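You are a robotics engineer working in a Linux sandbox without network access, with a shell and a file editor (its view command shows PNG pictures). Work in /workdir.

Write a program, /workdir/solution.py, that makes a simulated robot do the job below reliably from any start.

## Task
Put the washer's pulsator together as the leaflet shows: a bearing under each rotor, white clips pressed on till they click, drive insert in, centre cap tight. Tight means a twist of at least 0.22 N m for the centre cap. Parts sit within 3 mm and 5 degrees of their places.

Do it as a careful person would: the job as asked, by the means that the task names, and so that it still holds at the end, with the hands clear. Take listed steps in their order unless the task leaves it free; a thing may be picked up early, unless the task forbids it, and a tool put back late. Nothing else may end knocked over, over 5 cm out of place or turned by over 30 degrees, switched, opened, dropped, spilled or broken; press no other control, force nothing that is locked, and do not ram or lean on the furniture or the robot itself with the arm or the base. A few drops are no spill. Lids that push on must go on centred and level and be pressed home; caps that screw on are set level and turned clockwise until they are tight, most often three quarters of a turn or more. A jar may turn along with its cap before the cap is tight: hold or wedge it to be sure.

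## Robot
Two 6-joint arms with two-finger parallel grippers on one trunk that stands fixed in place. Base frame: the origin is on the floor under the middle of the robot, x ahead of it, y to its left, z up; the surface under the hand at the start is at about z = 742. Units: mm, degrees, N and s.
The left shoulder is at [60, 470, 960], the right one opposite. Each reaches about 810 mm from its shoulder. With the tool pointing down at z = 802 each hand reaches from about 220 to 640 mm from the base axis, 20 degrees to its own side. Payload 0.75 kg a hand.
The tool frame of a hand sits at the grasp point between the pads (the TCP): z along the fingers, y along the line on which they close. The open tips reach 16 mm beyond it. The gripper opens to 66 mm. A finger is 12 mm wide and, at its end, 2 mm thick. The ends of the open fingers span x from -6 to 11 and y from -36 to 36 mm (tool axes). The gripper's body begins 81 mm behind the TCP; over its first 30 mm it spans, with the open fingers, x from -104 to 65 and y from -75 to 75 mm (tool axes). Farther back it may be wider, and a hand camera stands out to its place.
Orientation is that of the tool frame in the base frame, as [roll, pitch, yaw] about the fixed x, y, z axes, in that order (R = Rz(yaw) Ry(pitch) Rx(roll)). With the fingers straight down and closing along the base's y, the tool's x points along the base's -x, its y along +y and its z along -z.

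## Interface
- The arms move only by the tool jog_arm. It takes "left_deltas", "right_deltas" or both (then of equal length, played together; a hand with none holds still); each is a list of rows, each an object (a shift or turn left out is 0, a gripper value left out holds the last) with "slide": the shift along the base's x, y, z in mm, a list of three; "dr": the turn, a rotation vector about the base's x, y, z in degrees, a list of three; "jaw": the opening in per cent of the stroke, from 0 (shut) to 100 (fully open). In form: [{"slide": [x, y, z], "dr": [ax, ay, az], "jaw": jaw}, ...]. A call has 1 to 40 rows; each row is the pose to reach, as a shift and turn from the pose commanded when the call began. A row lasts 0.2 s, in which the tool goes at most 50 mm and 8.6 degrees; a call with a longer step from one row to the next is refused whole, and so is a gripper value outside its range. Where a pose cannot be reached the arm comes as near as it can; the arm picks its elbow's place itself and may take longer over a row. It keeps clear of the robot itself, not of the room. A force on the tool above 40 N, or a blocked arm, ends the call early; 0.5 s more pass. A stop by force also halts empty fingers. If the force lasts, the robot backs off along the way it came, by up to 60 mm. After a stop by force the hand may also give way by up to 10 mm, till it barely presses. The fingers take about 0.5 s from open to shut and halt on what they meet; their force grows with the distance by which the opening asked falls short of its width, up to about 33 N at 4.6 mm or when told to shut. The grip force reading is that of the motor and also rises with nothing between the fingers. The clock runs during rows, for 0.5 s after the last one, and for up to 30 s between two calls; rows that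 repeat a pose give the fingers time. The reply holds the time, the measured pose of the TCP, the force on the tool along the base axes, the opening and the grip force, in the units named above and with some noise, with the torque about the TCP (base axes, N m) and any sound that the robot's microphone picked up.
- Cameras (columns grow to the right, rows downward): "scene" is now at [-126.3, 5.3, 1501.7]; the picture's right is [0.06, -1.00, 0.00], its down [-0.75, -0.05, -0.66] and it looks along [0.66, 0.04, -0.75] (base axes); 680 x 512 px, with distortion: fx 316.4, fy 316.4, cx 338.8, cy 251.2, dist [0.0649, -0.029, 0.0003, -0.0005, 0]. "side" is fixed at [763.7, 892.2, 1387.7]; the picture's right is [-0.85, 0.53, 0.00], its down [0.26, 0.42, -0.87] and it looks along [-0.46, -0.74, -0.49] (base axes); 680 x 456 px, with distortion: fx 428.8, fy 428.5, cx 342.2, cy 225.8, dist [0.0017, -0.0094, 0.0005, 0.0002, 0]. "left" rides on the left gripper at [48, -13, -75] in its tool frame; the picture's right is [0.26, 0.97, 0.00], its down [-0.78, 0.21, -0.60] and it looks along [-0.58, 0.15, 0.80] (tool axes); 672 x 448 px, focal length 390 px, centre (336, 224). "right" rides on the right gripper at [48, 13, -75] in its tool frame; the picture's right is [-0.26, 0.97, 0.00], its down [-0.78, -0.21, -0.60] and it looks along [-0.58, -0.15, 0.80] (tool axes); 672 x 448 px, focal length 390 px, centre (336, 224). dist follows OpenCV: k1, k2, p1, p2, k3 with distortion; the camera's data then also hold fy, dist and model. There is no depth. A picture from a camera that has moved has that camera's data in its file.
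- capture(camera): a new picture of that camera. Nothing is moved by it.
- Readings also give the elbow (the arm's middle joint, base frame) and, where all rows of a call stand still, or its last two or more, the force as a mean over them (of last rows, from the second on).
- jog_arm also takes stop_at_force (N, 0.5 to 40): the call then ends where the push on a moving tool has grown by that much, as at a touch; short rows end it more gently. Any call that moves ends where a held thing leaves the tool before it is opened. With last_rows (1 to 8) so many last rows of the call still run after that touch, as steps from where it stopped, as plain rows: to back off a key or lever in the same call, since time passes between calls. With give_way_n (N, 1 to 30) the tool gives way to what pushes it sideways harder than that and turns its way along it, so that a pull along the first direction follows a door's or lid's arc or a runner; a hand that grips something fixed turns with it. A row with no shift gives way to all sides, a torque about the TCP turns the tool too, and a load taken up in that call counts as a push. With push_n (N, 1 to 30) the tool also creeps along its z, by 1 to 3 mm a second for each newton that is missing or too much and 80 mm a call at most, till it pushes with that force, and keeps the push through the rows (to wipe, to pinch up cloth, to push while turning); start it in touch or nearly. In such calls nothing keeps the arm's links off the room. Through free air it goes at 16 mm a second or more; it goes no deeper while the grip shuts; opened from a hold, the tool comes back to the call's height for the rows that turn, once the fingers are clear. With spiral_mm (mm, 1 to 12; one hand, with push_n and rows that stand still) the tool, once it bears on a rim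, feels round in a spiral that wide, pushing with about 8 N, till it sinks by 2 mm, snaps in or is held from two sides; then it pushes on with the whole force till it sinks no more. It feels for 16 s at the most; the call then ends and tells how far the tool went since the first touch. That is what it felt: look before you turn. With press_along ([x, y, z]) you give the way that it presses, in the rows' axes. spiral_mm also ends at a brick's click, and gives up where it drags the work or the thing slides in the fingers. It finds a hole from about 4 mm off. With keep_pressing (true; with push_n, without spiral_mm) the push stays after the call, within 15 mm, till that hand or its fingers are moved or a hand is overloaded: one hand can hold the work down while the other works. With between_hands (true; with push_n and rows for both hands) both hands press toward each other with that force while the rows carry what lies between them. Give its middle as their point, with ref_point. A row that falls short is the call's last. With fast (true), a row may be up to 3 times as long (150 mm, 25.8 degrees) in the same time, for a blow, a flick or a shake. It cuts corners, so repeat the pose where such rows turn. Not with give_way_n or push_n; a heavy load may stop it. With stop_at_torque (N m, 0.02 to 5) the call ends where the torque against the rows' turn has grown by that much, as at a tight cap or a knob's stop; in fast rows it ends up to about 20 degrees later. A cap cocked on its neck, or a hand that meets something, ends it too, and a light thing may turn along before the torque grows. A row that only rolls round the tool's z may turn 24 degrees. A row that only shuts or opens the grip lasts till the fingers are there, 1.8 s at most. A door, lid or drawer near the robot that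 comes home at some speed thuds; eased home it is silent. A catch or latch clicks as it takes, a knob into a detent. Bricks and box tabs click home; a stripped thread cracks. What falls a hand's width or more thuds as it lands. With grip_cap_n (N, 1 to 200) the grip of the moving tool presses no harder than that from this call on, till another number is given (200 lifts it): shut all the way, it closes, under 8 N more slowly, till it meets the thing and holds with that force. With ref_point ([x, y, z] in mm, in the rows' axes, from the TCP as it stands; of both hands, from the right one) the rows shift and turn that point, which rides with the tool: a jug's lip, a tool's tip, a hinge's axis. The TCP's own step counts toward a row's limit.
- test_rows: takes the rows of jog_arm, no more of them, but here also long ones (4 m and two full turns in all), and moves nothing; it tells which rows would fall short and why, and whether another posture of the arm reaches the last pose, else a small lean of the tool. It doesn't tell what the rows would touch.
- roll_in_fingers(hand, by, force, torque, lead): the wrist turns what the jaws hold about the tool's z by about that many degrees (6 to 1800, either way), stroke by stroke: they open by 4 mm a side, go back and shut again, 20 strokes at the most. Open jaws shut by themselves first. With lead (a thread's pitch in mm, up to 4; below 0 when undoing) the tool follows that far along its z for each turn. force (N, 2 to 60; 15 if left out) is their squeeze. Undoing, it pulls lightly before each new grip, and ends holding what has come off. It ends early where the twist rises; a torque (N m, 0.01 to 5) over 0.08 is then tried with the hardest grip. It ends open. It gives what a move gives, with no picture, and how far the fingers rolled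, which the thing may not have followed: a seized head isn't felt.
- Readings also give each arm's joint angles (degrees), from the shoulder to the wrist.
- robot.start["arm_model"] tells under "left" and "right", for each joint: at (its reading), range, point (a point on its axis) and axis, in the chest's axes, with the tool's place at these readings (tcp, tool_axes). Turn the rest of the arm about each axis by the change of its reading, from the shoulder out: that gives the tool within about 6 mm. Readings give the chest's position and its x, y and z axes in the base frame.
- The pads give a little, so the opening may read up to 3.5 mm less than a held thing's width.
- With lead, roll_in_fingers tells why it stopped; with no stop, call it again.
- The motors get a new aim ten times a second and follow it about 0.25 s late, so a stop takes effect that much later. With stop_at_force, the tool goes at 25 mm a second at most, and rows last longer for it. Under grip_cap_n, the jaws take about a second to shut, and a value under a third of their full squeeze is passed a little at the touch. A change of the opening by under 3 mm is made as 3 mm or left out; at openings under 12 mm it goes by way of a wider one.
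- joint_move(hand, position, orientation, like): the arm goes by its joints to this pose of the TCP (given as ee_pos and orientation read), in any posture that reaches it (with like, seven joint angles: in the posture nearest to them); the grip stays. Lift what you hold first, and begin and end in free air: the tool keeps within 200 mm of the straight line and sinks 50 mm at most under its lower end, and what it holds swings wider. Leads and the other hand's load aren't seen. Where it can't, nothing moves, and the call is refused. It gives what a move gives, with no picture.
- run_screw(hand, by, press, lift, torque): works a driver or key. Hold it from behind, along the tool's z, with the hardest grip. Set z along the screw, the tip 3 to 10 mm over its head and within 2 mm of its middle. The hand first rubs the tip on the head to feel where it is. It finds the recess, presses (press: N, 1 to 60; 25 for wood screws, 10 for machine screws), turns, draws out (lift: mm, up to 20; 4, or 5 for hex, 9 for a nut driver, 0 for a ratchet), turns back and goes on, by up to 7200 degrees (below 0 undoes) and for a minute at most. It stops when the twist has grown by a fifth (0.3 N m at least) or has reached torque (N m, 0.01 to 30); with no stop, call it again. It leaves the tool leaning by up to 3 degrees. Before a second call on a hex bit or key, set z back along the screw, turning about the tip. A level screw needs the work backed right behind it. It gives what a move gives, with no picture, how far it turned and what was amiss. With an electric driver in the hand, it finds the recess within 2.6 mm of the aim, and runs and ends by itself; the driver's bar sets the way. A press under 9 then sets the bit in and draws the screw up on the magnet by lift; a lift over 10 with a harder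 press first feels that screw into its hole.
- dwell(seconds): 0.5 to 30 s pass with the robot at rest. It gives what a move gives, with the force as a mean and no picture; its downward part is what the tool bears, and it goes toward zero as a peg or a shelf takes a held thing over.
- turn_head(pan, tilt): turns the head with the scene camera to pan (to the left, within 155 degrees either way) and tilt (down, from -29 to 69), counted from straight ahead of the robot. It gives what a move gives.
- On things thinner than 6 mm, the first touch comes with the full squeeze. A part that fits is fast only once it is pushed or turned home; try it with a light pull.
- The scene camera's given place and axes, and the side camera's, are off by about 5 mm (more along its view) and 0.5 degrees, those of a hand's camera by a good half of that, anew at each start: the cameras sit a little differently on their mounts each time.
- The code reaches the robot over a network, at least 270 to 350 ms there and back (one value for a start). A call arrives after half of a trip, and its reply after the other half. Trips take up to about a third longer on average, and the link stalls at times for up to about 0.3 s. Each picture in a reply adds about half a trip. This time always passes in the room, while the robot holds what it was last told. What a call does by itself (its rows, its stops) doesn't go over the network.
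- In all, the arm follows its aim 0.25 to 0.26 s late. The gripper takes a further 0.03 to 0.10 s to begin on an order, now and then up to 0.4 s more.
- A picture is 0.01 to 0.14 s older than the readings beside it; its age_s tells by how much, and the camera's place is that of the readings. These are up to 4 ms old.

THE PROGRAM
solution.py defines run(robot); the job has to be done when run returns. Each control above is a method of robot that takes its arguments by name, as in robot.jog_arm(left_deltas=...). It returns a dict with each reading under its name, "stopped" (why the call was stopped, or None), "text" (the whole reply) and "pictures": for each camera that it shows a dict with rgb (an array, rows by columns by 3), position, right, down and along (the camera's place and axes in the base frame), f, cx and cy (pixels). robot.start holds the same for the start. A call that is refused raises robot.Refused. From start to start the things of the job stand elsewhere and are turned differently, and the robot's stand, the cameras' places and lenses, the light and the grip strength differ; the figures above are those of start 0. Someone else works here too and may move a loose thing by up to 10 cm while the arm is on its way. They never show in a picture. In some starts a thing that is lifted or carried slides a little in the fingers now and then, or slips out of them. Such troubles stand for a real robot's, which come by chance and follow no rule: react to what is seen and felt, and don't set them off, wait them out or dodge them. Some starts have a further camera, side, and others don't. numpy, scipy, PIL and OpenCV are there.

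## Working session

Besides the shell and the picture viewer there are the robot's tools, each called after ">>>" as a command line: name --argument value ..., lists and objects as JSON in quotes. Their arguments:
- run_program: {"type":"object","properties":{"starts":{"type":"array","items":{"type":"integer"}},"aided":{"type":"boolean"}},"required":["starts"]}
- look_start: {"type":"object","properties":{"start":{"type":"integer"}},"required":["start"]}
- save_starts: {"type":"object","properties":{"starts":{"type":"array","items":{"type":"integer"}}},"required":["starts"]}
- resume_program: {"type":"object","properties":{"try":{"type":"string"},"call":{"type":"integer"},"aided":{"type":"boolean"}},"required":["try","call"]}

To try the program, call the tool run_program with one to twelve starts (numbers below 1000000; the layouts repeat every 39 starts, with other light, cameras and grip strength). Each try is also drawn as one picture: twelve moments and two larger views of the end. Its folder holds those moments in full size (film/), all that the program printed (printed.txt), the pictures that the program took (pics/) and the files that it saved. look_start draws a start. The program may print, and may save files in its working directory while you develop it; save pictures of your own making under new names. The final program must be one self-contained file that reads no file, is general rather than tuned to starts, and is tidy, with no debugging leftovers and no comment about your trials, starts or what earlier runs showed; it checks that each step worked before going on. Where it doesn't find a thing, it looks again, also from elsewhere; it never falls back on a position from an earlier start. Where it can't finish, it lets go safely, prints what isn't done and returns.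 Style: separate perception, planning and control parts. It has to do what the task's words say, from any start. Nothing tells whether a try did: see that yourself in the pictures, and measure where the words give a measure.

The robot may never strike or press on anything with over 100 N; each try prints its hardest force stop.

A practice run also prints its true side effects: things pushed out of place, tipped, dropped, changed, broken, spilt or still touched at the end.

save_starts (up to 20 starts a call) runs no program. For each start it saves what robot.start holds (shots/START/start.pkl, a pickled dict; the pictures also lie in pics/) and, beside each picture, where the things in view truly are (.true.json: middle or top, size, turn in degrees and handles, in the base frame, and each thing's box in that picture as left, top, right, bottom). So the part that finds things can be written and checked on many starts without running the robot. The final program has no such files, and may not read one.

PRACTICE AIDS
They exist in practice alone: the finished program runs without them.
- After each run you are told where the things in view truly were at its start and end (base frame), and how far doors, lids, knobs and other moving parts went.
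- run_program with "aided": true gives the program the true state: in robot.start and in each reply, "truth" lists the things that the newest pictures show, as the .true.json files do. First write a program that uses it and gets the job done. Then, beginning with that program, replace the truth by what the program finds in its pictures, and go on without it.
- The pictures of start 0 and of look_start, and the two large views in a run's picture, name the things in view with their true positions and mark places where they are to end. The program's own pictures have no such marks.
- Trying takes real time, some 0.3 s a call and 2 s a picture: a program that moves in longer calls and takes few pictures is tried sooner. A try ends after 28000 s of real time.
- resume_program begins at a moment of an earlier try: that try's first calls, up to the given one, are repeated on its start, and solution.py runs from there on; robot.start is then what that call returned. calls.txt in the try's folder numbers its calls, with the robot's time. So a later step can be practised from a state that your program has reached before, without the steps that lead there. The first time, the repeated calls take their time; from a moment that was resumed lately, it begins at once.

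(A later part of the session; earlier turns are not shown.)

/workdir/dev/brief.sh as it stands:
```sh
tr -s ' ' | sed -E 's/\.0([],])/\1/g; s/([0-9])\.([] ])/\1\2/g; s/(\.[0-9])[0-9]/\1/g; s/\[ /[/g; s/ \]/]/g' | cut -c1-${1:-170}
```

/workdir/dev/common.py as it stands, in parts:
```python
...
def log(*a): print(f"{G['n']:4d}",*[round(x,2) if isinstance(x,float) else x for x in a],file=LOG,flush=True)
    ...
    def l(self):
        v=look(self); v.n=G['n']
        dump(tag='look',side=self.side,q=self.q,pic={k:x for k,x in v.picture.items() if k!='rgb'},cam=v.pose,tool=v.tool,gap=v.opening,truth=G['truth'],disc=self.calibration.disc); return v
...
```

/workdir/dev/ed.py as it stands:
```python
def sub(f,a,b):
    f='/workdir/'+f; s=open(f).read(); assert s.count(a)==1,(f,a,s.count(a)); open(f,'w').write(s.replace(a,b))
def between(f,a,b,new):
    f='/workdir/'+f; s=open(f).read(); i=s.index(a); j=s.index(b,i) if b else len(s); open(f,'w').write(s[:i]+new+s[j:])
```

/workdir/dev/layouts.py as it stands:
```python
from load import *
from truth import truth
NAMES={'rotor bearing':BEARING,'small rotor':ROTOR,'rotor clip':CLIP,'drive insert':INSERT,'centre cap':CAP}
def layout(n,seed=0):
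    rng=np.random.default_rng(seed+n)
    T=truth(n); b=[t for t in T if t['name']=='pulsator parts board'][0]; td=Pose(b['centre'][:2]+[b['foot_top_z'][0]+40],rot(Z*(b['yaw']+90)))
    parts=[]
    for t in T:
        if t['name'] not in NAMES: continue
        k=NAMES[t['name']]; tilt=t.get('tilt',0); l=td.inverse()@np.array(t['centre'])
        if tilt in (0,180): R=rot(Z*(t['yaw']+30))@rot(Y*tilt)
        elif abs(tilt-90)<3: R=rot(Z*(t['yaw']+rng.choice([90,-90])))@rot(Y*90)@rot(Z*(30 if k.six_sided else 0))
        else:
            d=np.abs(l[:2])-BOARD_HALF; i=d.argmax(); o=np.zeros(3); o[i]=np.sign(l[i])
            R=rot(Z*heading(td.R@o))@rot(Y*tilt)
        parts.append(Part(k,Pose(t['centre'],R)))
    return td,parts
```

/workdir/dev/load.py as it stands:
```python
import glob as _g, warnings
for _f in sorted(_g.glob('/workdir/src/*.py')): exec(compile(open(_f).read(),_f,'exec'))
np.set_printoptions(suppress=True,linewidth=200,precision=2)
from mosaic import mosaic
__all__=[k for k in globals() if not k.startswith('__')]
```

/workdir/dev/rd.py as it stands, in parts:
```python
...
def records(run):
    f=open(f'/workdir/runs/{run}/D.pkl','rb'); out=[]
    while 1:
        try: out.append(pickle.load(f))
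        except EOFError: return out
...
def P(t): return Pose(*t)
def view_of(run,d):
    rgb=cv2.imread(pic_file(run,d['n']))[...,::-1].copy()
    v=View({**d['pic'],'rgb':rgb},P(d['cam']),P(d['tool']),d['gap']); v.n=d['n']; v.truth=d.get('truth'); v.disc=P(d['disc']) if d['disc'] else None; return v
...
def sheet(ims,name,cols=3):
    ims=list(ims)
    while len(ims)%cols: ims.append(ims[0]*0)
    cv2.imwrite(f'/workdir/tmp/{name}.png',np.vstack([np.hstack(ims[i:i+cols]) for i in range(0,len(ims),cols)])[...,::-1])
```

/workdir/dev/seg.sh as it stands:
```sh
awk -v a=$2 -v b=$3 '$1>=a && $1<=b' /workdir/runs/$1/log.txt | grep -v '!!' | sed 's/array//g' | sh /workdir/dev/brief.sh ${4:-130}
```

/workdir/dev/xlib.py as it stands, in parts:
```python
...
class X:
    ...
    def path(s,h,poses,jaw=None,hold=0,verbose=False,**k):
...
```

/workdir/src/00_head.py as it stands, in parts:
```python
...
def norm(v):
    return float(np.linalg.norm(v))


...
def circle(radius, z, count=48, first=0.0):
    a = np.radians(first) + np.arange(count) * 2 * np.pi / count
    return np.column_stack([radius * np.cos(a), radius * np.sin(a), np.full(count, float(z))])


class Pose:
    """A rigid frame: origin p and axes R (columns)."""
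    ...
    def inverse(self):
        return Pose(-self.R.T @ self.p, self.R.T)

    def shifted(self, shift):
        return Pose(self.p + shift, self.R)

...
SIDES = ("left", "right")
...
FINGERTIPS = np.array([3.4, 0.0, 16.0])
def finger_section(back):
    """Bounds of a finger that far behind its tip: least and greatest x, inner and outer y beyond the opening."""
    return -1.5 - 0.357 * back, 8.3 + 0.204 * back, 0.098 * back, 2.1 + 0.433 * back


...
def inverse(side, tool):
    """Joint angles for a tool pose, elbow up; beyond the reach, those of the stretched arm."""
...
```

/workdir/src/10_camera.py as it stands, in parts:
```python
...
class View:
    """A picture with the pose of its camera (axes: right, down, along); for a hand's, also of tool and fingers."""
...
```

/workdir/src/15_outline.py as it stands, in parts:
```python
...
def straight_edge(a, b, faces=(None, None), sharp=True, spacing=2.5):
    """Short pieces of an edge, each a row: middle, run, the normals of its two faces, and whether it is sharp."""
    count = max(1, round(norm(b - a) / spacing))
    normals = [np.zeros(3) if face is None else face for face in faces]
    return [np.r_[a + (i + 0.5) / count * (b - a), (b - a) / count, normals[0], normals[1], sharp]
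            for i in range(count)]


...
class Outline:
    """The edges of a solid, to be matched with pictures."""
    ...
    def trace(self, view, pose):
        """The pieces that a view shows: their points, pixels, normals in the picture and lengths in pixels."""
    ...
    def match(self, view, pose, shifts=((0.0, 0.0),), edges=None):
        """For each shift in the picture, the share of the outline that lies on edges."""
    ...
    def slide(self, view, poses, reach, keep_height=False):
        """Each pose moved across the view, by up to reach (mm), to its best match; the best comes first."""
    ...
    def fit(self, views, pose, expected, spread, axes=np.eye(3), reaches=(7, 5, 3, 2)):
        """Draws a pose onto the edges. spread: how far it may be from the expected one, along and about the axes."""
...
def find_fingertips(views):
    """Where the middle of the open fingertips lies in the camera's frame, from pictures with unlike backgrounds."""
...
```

View /workdir/tmp/a.png

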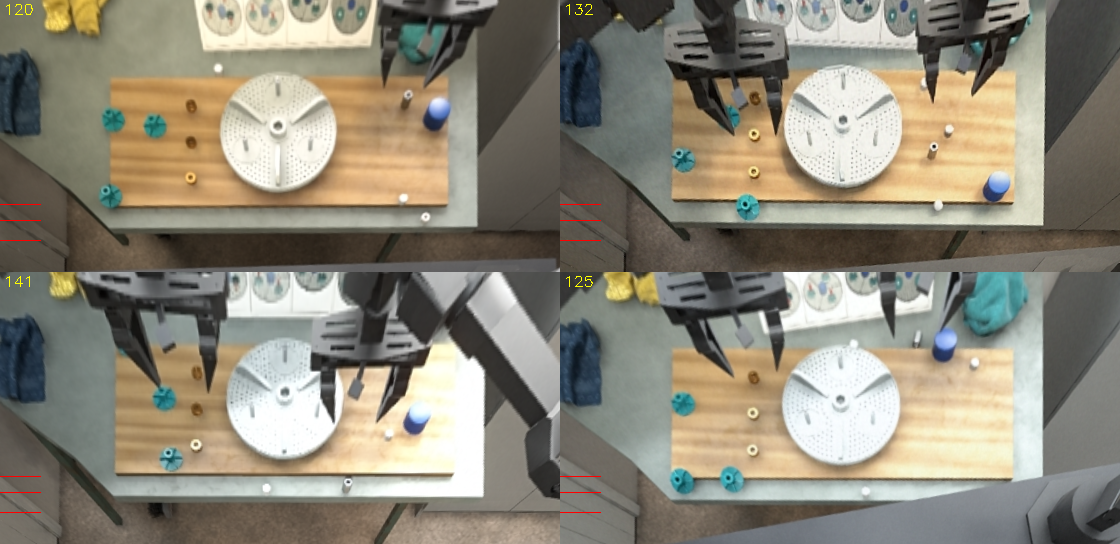

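```bash
cd /workdir/dev && export OMP_NUM_THREADS=1; nohup python3 t_plan.py $(seq 117 136) > ../tmp/p1.txt 2>&1 &
cd /workdir/dev; OMP_NUM_THREADS=1 nohup python3 t_plan.py $(seq 137 155) > ../tmp/p2.txt 2>&1 &
cd /workdir; for s in 120 132 133; do echo "## $s"; grep -E "pressing|STROKE|TROUBLE|==" runs/035_start$s/log.txt | cut -c1-60 | sed 's/  */ /g' | tr '\n' '|'; echo; done;  sh dev/seg.sh 035_start120 1170 1188 100;  sh dev/seg.sh 035_start132 705 728 100
```

```text
## 120
 218 == drive insert right -25 0.16 True 719.8| 277 == centre cap right -20 0.13 True 830.5| 446 == far bearing left -50 1.93 True 1154.5| 490 pressing right 40.0 0.94| 524 STROKE 0 29.89 0.11 False| 580 STROKE 1 29.85 0.05 False| 617 STROKE 2 29.85 -0.77 False| 655 STROKE 3 29.57 0.27 False| 692 STROKE 4 29.57 -1.01 False| 693 TROUBLE the right arm stopped: stopped in row 5 (right | 699 pressing right 40.0 0.94| 753 STROKE 0 23.78 -4.29 False| 786 STROKE 1 21.67 2.11 False| 848 STROKE 2 8.0 13.68 False| 883 STROKE 0 8.0 -0.21 False| 928 TROUBLE the right arm stopped: stopped in row 5 (right | 933 == left bearing left -10 0.0 True 2004.3| 965 pressing left 8.0 0.87| 993 STROKE 0 -0.29 28.23 True| 996 == right bearing left -40 0.68 True 2133.5|1054 pressing right 0.0 0.23|1102 STROKE 0 28.68 -1.47 False|1168 STROKE 1 8.17 20.5 False|1183 TROUBLE the right arm stopped: stopped in row 3 (right |1188 == far rotor left -50 2.11 True 2473.7|1197 TROUBLE the rotor is no longer where it was|1213 == far rotor left -50 2.25 True 2552.9|1273 == left rotor left -10 0.0 True 2658.5|1307 == right rotor left -40 0.71 True 2724.2|1336 == far clip right -40 1.27 True 2779.2|1360 TROUBLE the right arm stopped: stopped in row 1 (right |1641 == far clip right -40 1.27 True 3871.8|1665 TROUBLE the right arm stopped: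 stopped in row 1 (right |1932 == far clip right -40 1.26 True 4903.6|
## 132
 167 == drive insert right -25 0.22 True 480.1| 197 == centre cap right -20 0.05 True 541.1| 360 == far bearing left -5 7.89 False 831.3| 397 == far bearing right -30 0.81 True 907.7| 456 pressing right 32.0 0.93| 485 STROKE 0 5.38 22.73 False| 530 STROKE 0 1.26 4.13 True| 533 == left bearing left -15 0.01 True 1151.8| 582 pressing left 16.0 0.87| 631 STROKE 0 26.9 -4.09 False| 639 TROUBLE the left arm stopped: stopped in row 2 (left ha| 645 pressing left 16.0 0.87| 684 STROKE 0 23.85 -7.39 False| 723 TROUBLE the left arm stopped: stopped in row 3 (left ha| 729 pressing left 16.0 0.96| 778 TROUBLE the left arm stopped: stopped in row 4 (left ha| 783 == right bearing left -40 0.92 True 1577.9| 853 pressing right 0.0 0.74| 905 STROKE 0 0.64 27.82 True| 908 == far rotor left -10 6.5 False 1797.3| 911 TROUBLE the rotor is no longer where it was|1031 == far rotor left -10 6.5 False 2200.5|1076 == far rotor right -35 0.49 True 2286.2|1213 == left rotor left -15 0.01 True 2713.1|
## 133
 108 == drive insert right 25 1.4 True 340.1| 158 == centre cap right -30 0.26 True 427.1| 442 == far bearing left -30 0.29 True 911.1| 478 pressing left 32.0 0.95| 523 STROKE 0 24.81 3.25 False| 583 STROKE 0 2.77 22.04 True| 586 TROUBLE the far bearing is not home| 592 pressing left 32.0 0.95| 618 STROKE 0 0.89 0.4 True| 621 == left bearing left -10 0.0 True 1216.9| 651 pressing left 0.0 0.74| 689 STROKE 0 1.27 27.56 True| 692 == right bearing left -15 0.02 True 1344.4| 723 pressing right 8.0 0.93| 771 STROKE 0 -0.21 27.6 True| 774 == far rotor left -30 0.28 True 1503.0| 828 == left rotor left -10 0.0 True 1599.6| 863 == right rotor left -15 0.02 True 1660.0| 904 == far clip left -30 0.82 True 1735.4| 948 == left clip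 right -40 1.7 True 1820.5| 982 pressing left 0.0 0.74|1019 STROKE 0 29.96 0.81 True|1022 == right clip right -5 0.14 True 1965.7|
1170 sight [0.7 0.7 -0.4] [0.1 0.0 0.2]
1172 come down [1.9 -0.9 6.6]
1174 come down [2.4 -0.6 6.6]
1176 come down [2.7 -0.5 6.7]
1178 come down [3.0 -0.4 6.9]
1180 come down [3.0 -0.4 7.0]
1182 come down [3.1 -0.5 7.1]
1183 TROUBLE the right arm stopped: stopped in row 3 (right hand): the force on the tool passed its 
1188 sight [-0.7 2.1 1.1] [0.1 -0.1 0.0]
1188 on seat right bearing -0.0 0.6 0 TRUE (([-0.1, 0.8 , -0.6]), 0)
1188 == far rotor left -50 2.1 True 2473.7
 710 come down [1.5 -1.7 4.0]
 716 come down [1.4 -1.8 4.1]
 722 come down [1.5 -1.8 4.0]
 723 TROUBLE the left arm stopped: stopped in row 3 (left hand): the force on the tool passed its li
 728 sight [7.9 4.0 0.2] [-0.0 -0.1 -1.7]
 728 on seat left bearing 26.0 0.4 0 TRUE (([0.5, -0.0, 22.4]), 11)
```

```bash
cd /workdir; sh dev/seg.sh 035_start120 1048 1169 100 | awk 'NR<=14 || NR>=26'; cd dev; python3 -c "
from rd import *
run='035_start120'
L=[d for d in records(run) if d['tag']=='look' and 1054<d['n']<1189]
print([(d['n'],d['gap']) for d in L])
sheet([cv2.resize(view_of(run,d).rgb,(504,336)) for d in L[:4]],'a',2)"
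```

```text
1052 sight [-0.8 -3.5 0.7] [-0.0 0.0 -0.3]
1052 on seat right bearing 28.6 0.9 0 TRUE (([-0.1, 0.8 , 28.4]), 1)
1054 pressing right 0.0 0.2
1055 sight [1.6 2.8 -0.2] [0.1 0.0 -0.0]
1061 come down [-0.0 0.2 4.1]
1067 come down [0.3 0.7 4.1]
1073 come down [-0.8 -0.3 3.7]
1079 come down [0.5 0.6 3.4]
1085 come down [-0.2 -0.1 2.8]
1091 come down [1.5 1.4 0.9]
1093 press 6.0 30.2 [-2.6 -0.0 21.3] [2.3 -0.0]
1094 press 8.0 30.2 [-1.0 0.0 22.0] [2.3 -0.0]
1095 press 10.0 30.2 [0.6 -0.0 22.5] [2.3 -0.0]
1096 press 12.0 30.2 [0.7 0.2 26.4] [2.3 -0.2]
1134 come down [-0.2 -0.1 -3.2]
1140 come down [-0.3 -0.3 -2.9]
1142 press 6.0 28.6 [-2.0 1.2 9.7] [0.1 1.3]
1143 press 8.0 28.6 [-1.3 0.9 11.5] [0.0 1.3]
1144 press 10.0 27.3 [-4.4 1.0 12.7] [-0.0 1.1]
1145 press 10.0 27.2 [-7.9 0.2 13.9] [0.0 1.1]
1146 press 12.0 26.8 [1.2 0.3 16.6] [-0.0 1.0]
1147 press 14.0 24.5 [3.6 0.4 16.7] [-0.1 1.0]
1148 press 14.0 22.7 [0.7 -0.0 16.2] [-0.2 0.9]
1149 press 14.0 21.0 [2.7 0.1 16.5] [-0.2 0.9]
1150 press 14.0 19.1 [-0.1 0.6 16.4] [-0.2 1.1]
1151 press 14.0 18.1 [0.2 0.6 16.3] [-0.3 1.0]
1152 press 14.0 16.7 [0.4 0.7 16.6] [-0.1 1.2]
1153 press 14.0 14.0 [-4.3 0.4 15.9] [-0.0 1.2]
1154 press 14.0 12.1 [-4.1 0.4 15.9] [-0.3 1.0]
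1155 press 14.0 10.8 [-0.5 0.2 16.0] [-0.0 1.0]
1156 press 14.0 9.6 [-1 0.1 16.2] [0.1 0.9]
1157 press 14.0 7.9 [1.6 0.5 16.6] [-0.3 1.1]
1158 press 14.0 7.7 [-1.9 0.2 16.4] [-0.2 1.1]
1159 press 16.0 7.6 [-0.8 -0.2 21.5] [-0.1 1.0]
1160 press 18.0 7.6 [-9.6 1.0 20.4] [-0.0 1.0]
1161 press 20.0 7.6 [-1.5 0.4 22.1] [-0.1 1.0]
1162 press 22.0 7.6 [-4.9 0.2 27.5] [-0.1 0.8]
1163 press 24.0 7.6 [-6.0 0.5 24.7] [-0.0 0.9]
1164 press 26.0 7.7 [-7.5 0.4 26.4] [-0.1 0.8]
1165 press 28.0 7.7 [-0.1 0.5 27.1] [-0.1 0.8]
1166 press 30.0 7.6 [-1.9 0.3 33.8] [-0.0 0.8]
1167 press 32.0 7.7 [-0.8 0.2 34.4] [-0.0 0.6]
1168 STROKE 1 8.1 20.5 False
[(1055, 15.6), (1104, 15.6), (1170, 15.6), (1188, 66.0)]
```

View /workdir/tmp/a.png

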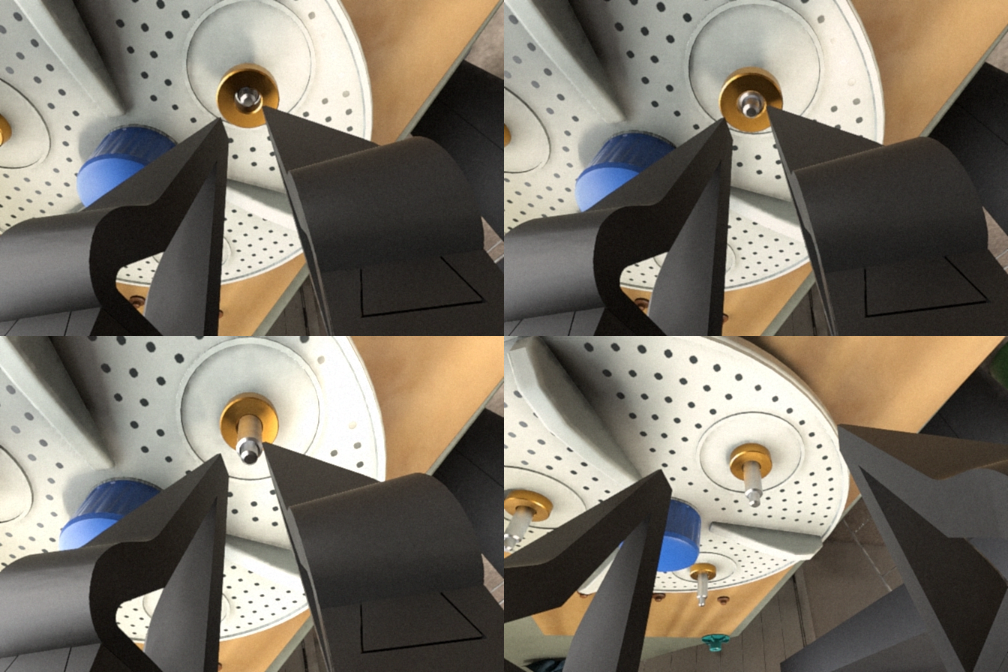

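```bash
cd /workdir; for d in runs/035_* runs/032_start{78,84,85}; do grep calibrated $d/log.txt | python3 -c "
import sys,re
print('$d'[-3:],*[l.split()[2][0]+l.split()[3]+str([round(float(x),1) for x in re.findall(r'-?\d+\.\d*',l)[11:14]]) for l in sys.stdin])"; done; cat tmp/p1.txt tmp/p2.txt | grep -E "FAIL|NO|PULL" | cut -c1-230; cat tmp/p[12].txt | wc -l
```

```text
120 l7[0.8, 3.2, 4.0] r7[4.5, -0.5, 0.2] l7[0.8, 3.2, 4.0] r7[4.5, -0.5, 0.1]
123 l7[-3.0, 1.2, 4.5] r7[-0.5, 0.1, -5.6]
125 l7[-5.2, 0.9, 2.2] r7[-1.6, -2.4, 0.8]
128 l7[-1.7, -3.0, 3.9] r7[5.9, -2.7, 2.0]
130 l7[1.6, -2.5, -0.1] r7[-0.1, -1.9, 0.4]
131 l7[-2.6, 0.1, 1.8] r7[-2.9, -2.1, -0.8]
132 l7[2.4, -1.5, 3.5] r7[-0.8, -1.8, 3.6] l7[4.3, 4.0, -1.3] r7[-0.8, -1.8, 3.6]
133 l7[-0.7, 0.8, -2.0] r7[-0.7, 1.9, 2.3]
134 l7[0.2, 1.7, -2.1] r7[-0.0, 1.2, -2.5]
135 l7[-0.3, -0.7, 2.5] r7[2.9, -2.4, -2.5]
136 l7[0.3, 3.0, 2.4] r7[-0.5, -0.2, 0.7] l7[0.3, 3.0, 2.3] r7[-0.5, -0.1, 0.8]
141 l7[-1.9, -2.1, -5.8] r6[-0.1, 0.7, 2.0] l7[-1.9, -2.0, -5.8] r6[-0.1, 0.7, 2.0]
t78 l7[-3.4, 1.9, 3.0] r5[-0.8, -3.1, -2.3] l7[-3.4, 1.9, 2.9] r5[-0.8, -3.0, -2.2] l7[-3.3, 1.9, 2.8] r5[-1.0, -3.1, -2.4] l7[-3.4, 1.9, 3.0] r5[-0.8, -3.0, -2.3] l7[-3.3, 1.9, 2.8] r5[-0.8, -3.0, -2.3]
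t84 l7[-0.3, 2.3, 1.6] r6[1.4, 1.8, 0.6] l7[-0.3, 2.4, 1.7] r6[1.4, 1.8, 0.5] l7[-0.3, 2.4, 1.6] r5[1.4, 1.8, 0.5] l7[-0.2, 2.3, 1.5] r6[1.3, 1.5, 0.5] l7[-0.4, 2.4, 1.9] r6[1.2, 1.3, 0.3]
t85 l7[-3.3, 2.8, -0.5] r7[-2.2, -0.7, 0.6] l7[-3.2, 2.8, -0.6] r7[-2.2, -0.7, 0.5] l7[-3.3, 2.8, -0.5] r7[-2.2, -0.7, 0.5] l7[-3.2, 2.8, -0.7] r7[-2.3, -0.7, 0.5] l7[-3.3, 2.8, -0.5] r7[-2.2, -0.7, 0.5]
2
```

```bash
cd /workdir/dev; cat > t_fing2.py <<'E'
from rd import *
def cal_views(run,side,k=0):
    L=[d for d in records(run) if d['tag']=='look' and d['side']==side]
    ns=[int(l.split()[0]) for l in open(f'/workdir/runs/{run}/log.txt') if f'calibrated {side}' in l]
    V=[view_of(run,d) for d in [d for d in L if d['n']<=ns[k]][-7:]]
    return V,P(L[0]['tool']).inverse()@P(L[0]['cam'])
def outline(op):
    pieces=[]
    for finger in (1,-1):
        def corner(back,x,y):
            b=finger_section(back); return np.array([b[x],finger*(op/2+b[y]),FINGERTIPS[2]-back])-FINGERTIPS
        pieces+=(straight_edge(corner(0,0,2),corner(0,1,2),spacing=1.5)+straight_edge(corner(1,0,2),corner(36,0,2))+straight_edge(corner(1,1,3),corner(27,1,3)))
    return Outline(pieces)
if __name__=='__main__':
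  ims=[]
  for run,side,k in (('035_start120','right',0),('035_start132','left',1)):
    V,m=cal_views(run,side,k); p=find_fingertips(V)
    b=View({**V[0].picture,'rgb':np.mean([v.rgb for v in V],0)},Pose()); im=b.rgb.astype(np.uint8).copy()
    ps=Pose(p,m.R.T); print(p,outline(66).match(b,ps),[v.opening for v in V])
    for q in outline(66).trace(b,ps)[1]: cv2.circle(im,tuple(q.round().astype(int).tolist()),1,(255,0,0),-1)
    ims.append(im[120:])
  sheet(ims,'a',1)
E
python3 t_fing2.py
```

```text
[ -0.25 -14.26 100.85] [0.32] [66.0, 66.0, 66.0, 66.0, 66.0, 66.0, 66.0]
[ -4.29 -14.9   99.75] [0.05] [66.0, 66.0, 66.0, 66.0, 66.0, 66.0, 66.0]
```

View /workdir/tmp/a.png

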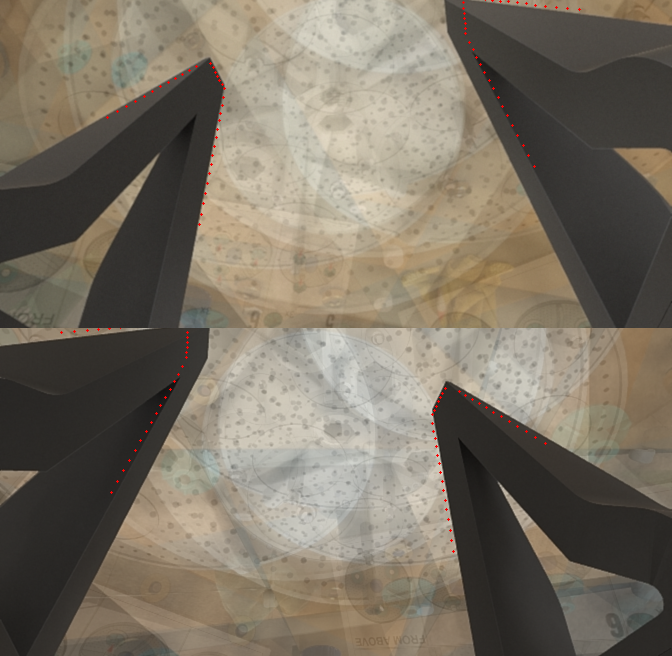

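```bash
cd /workdir/dev; python3 - <<'E'
from ed import *
between('src/15_outline.py','''    rough = fingers.slide(''',None,'''    rough = fingers.slide(blend, [expected.shifted(Z * depth) for depth in range(-15, 16)], 12.0)[:4]
    fits = [fingers.fit([blend], pose, expected, (5, 5, 5, 0.4, 0.4, 0.4)) for pose in rough]
    return max(fits, key=lambda pose: fingers.match(blend, pose)[0]).p
''')
E
cat > t_fing3.py <<'E'
from t_fing2 import *
for d in sorted(glob.glob('/workdir/runs/03[25]_*')):
    run=os.path.basename(d); out=[]
    for side in SIDES:
        V,m=cal_views(run,side,0); p=find_fingertips(V)
        b=View({**V[0].picture,'rgb':np.mean([v.rgb for v in V],0)},Pose())
        L=[r for r in records(run) if r['tag']=='look' and r['side']==side]
        if len(L)<8: continue
        old=P(L[7]['cam']).inverse()@P(L[7]['tool'])@FINGERTIPS
        ps=outline(66).fit([b],Pose(p,m.R.T),Pose(p,m.R.T),(.01,.01,.01,1,1,1))
        out+=[side,(p-m.inverse()@FINGERTIPS).round(1),round(norm(p-old),1),outline(66).match(b,ps).round(2)]
    print(run[-3:],*out)
E
python3 t_fing3.py
```

```text
t78 left [-1.3 -1.3 -4.6] 0.0 [0.99] right [ 2.8 -2.3  0.9] 0.1 [0.99]
t79 left [-3.9 -0.2  0.1] 0.0 [0.99] right [-0.5  0.7 -4.6] 0.0 [0.99]
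t80 left [ 1.6 -1.2  4. ] 0.0 [0.99] right [ 1.  -0.7  1. ] 0.1 [0.99]
t81 left [3.1 0.1 1. ] 0.0 [0.99] right [ 3.3 -0.5  0.9] 0.1 [0.99]
t82 left [-1.6 -4.3 -0.3] 0.0 [0.99] right [ 0.7 -0.   6.2] 0.1 [0.99]
t83 left [-3.   0.3  3.2] 0.1 [0.99] right [-1.4  1.2  3.2] 0.0 [0.98]
t84 left [-2.5 -0.4 -2. ] 0.1 [0.99] right [-1.2  2.   0.7] 0.0 [0.99]
t85 left [-1.9 -2.8 -1.8] 0.1 [0.99] right [-0.  -1.8 -1.9] 0.0 [0.99]
t87 left [-3.4  1.7  1.9] 0.0 [0.99] right [ 2.   2.  -4.1] 0.1 [0.99]
t88 left [-2.2 -1.8 -1.1] 0.1 [0.99] right [ 0.1 -1.7 -3.3] 0.1 [0.99]
t90 left [ 1.8 -2.1 -1.5] 0.1 [0.99] right [1.3 1.3 3.4] 0.0 [0.99]
t93 left [-3.   0.9 -2.6] 0.1 [0.99] right [1.4 1.6 1.9] 0.0 [0.99]
120 left [-2.8  2.6 -3.1] 0.1 [0.99] right [-0.7  1.   9.3] 7.5 [0.98]
123 left [-0.4 -0.1 -5.5] 0.1 [0.99] right [-0.2 -3.6  4.3] 0.0 [0.98]
125 left [ 0.6 -2.6 -4.8] 0.0 [0.99] right [ 1.7 -1.1 -1.9] 0.1 [0.99]
128 left [ 3.5  2.1 -3.6] 0.0 [0.99] right [4.3 5.  1.3] 0.1 [0.99]
130 left [2.7 1.7 1.4] 0.0 [0.99] right [ 1.7 -0.3 -0.7] 0.0 [0.99]
131 left [ 0.5 -1.1 -3. ] 0.1 [0.99] right [ 0.9 -3.1 -1.3] 0.0 [0.99]
132 left [-3.  -0.7 11.1] 13.6 [0.99] right [ 1.5  1.3 -3.6] 0.0 [0.99]
133 left [-0.9 -1.9  1.1] 0.0 [0.99] right [-1.7  1.5 -1.9] 0.1 [0.99]
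134 left [-1.5 -1.5  1.5] 0.1 [0.99] right [-0.8 -1.1  2.2] 0.0 [0.99]
135 left [ 0.6  1.7 -2. ] 0.1 [0.99] right [2.7 0.2 3.4] 0.1 [0.98]
136 left [-2.6  1.5 -2.1] 0.0 [0.99] right [-0.  -0.  -0.9] 0.0 [0.99]
141 left [ 2.5 -4.2  3.9] 0.0 [0.99] right [-0.9  1.6 -1.5] 0.0 [0.98]
```

```bash
cd /workdir; while pgrep -f t_plan.py >/dev/null; do sleep 5; done; cat tmp/p1.txt tmp/p2.txt | grep -E "FAIL|NO|PULL|:[1-9][0-9] |:[1-9][0-9]/|:[6-9][ /]" | cut -c1-250; cat tmp/p[12].txt | wc -l
```

```text
120 PULL40/5/10 pushed R-30:0 R-30:0/l25x130 L-35:1/l40 L-10:0/l0 L-25:0/r8 L-35:1 L-10:0 L-25:0 R-45:4/l40 L45:13/l0 R-5b:22>180>R40b:13>90>R-55:2/r8 56s
125 R-70c:25>90>R-65:11>90>R-50b:3 R-15:0/r15x135 L-40:1/r24 L-10:0/l0 L-30:0/r0 L-45:1 L-10:0 L-30:0 R-25:1/r32 L-5:0/l0 FAIL[[171.0, -30.0, -34.0, 0]]/r0 36s
126 PULL29/0/1 pushed R-30:0 R-20:0/r25x130 L-40:1/r32 L-10:0/l0 L-30:0/r0 L-45:1 L-15:0 L-30:0 R-30:1/r32 R-30:1/l8 R0:2/r0 8s
132 PULL40/5/8 R-25:0 R-20:0/r25x130 L-5:8>0>R-35:2/r40 L-15:0/l16 L-40:1/r0 R-45:4 L-15:0 L-40:1 R-30:2/r40 R-25:1/l16 R-20:1/r0 19s
136 PULL30/0/4 R-15:0 R-15:0/r15x135 R-45:2/r32 L-25:0/r24 L-30:8>0>R-10:0/r0 L-10:6>0>R-35:0 L-25:0 L-25:6>0>R-20:0 R-30:1/r32 R-20:0/r24 R40b:12>90>R-55:2/r0 34s
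140 PULL28/0/2 R-35:0 R-35:0/l20x140 L-30:0/l32 L-10:0/l0 L-25:0/r16 L-30:0 L-10:0 L-40:1 R-50:4/l32 R-40:2/l0 R-15:0/r16 7s
141 PULL40/20/22 pushed pushed L-40:1 R-55:6/l40x120 L-45:1/l40 L-10:0/l8 L-35:0/l32 L-45:1 L-10:0 L-30:0 L-40:3/l40 R-10:6>0>L-20:0/l8 R-30:1/l32 13s
148 PULL25/0/1 R30:2 R-30:0/l10x135 L-30:0/l32 L-10:0/l0 L-15:0/r8 L-30:0 L-15:0 L-55:3 R-40:2/l32 R-45:2/l0 R-35:1/r8 8s
39
```

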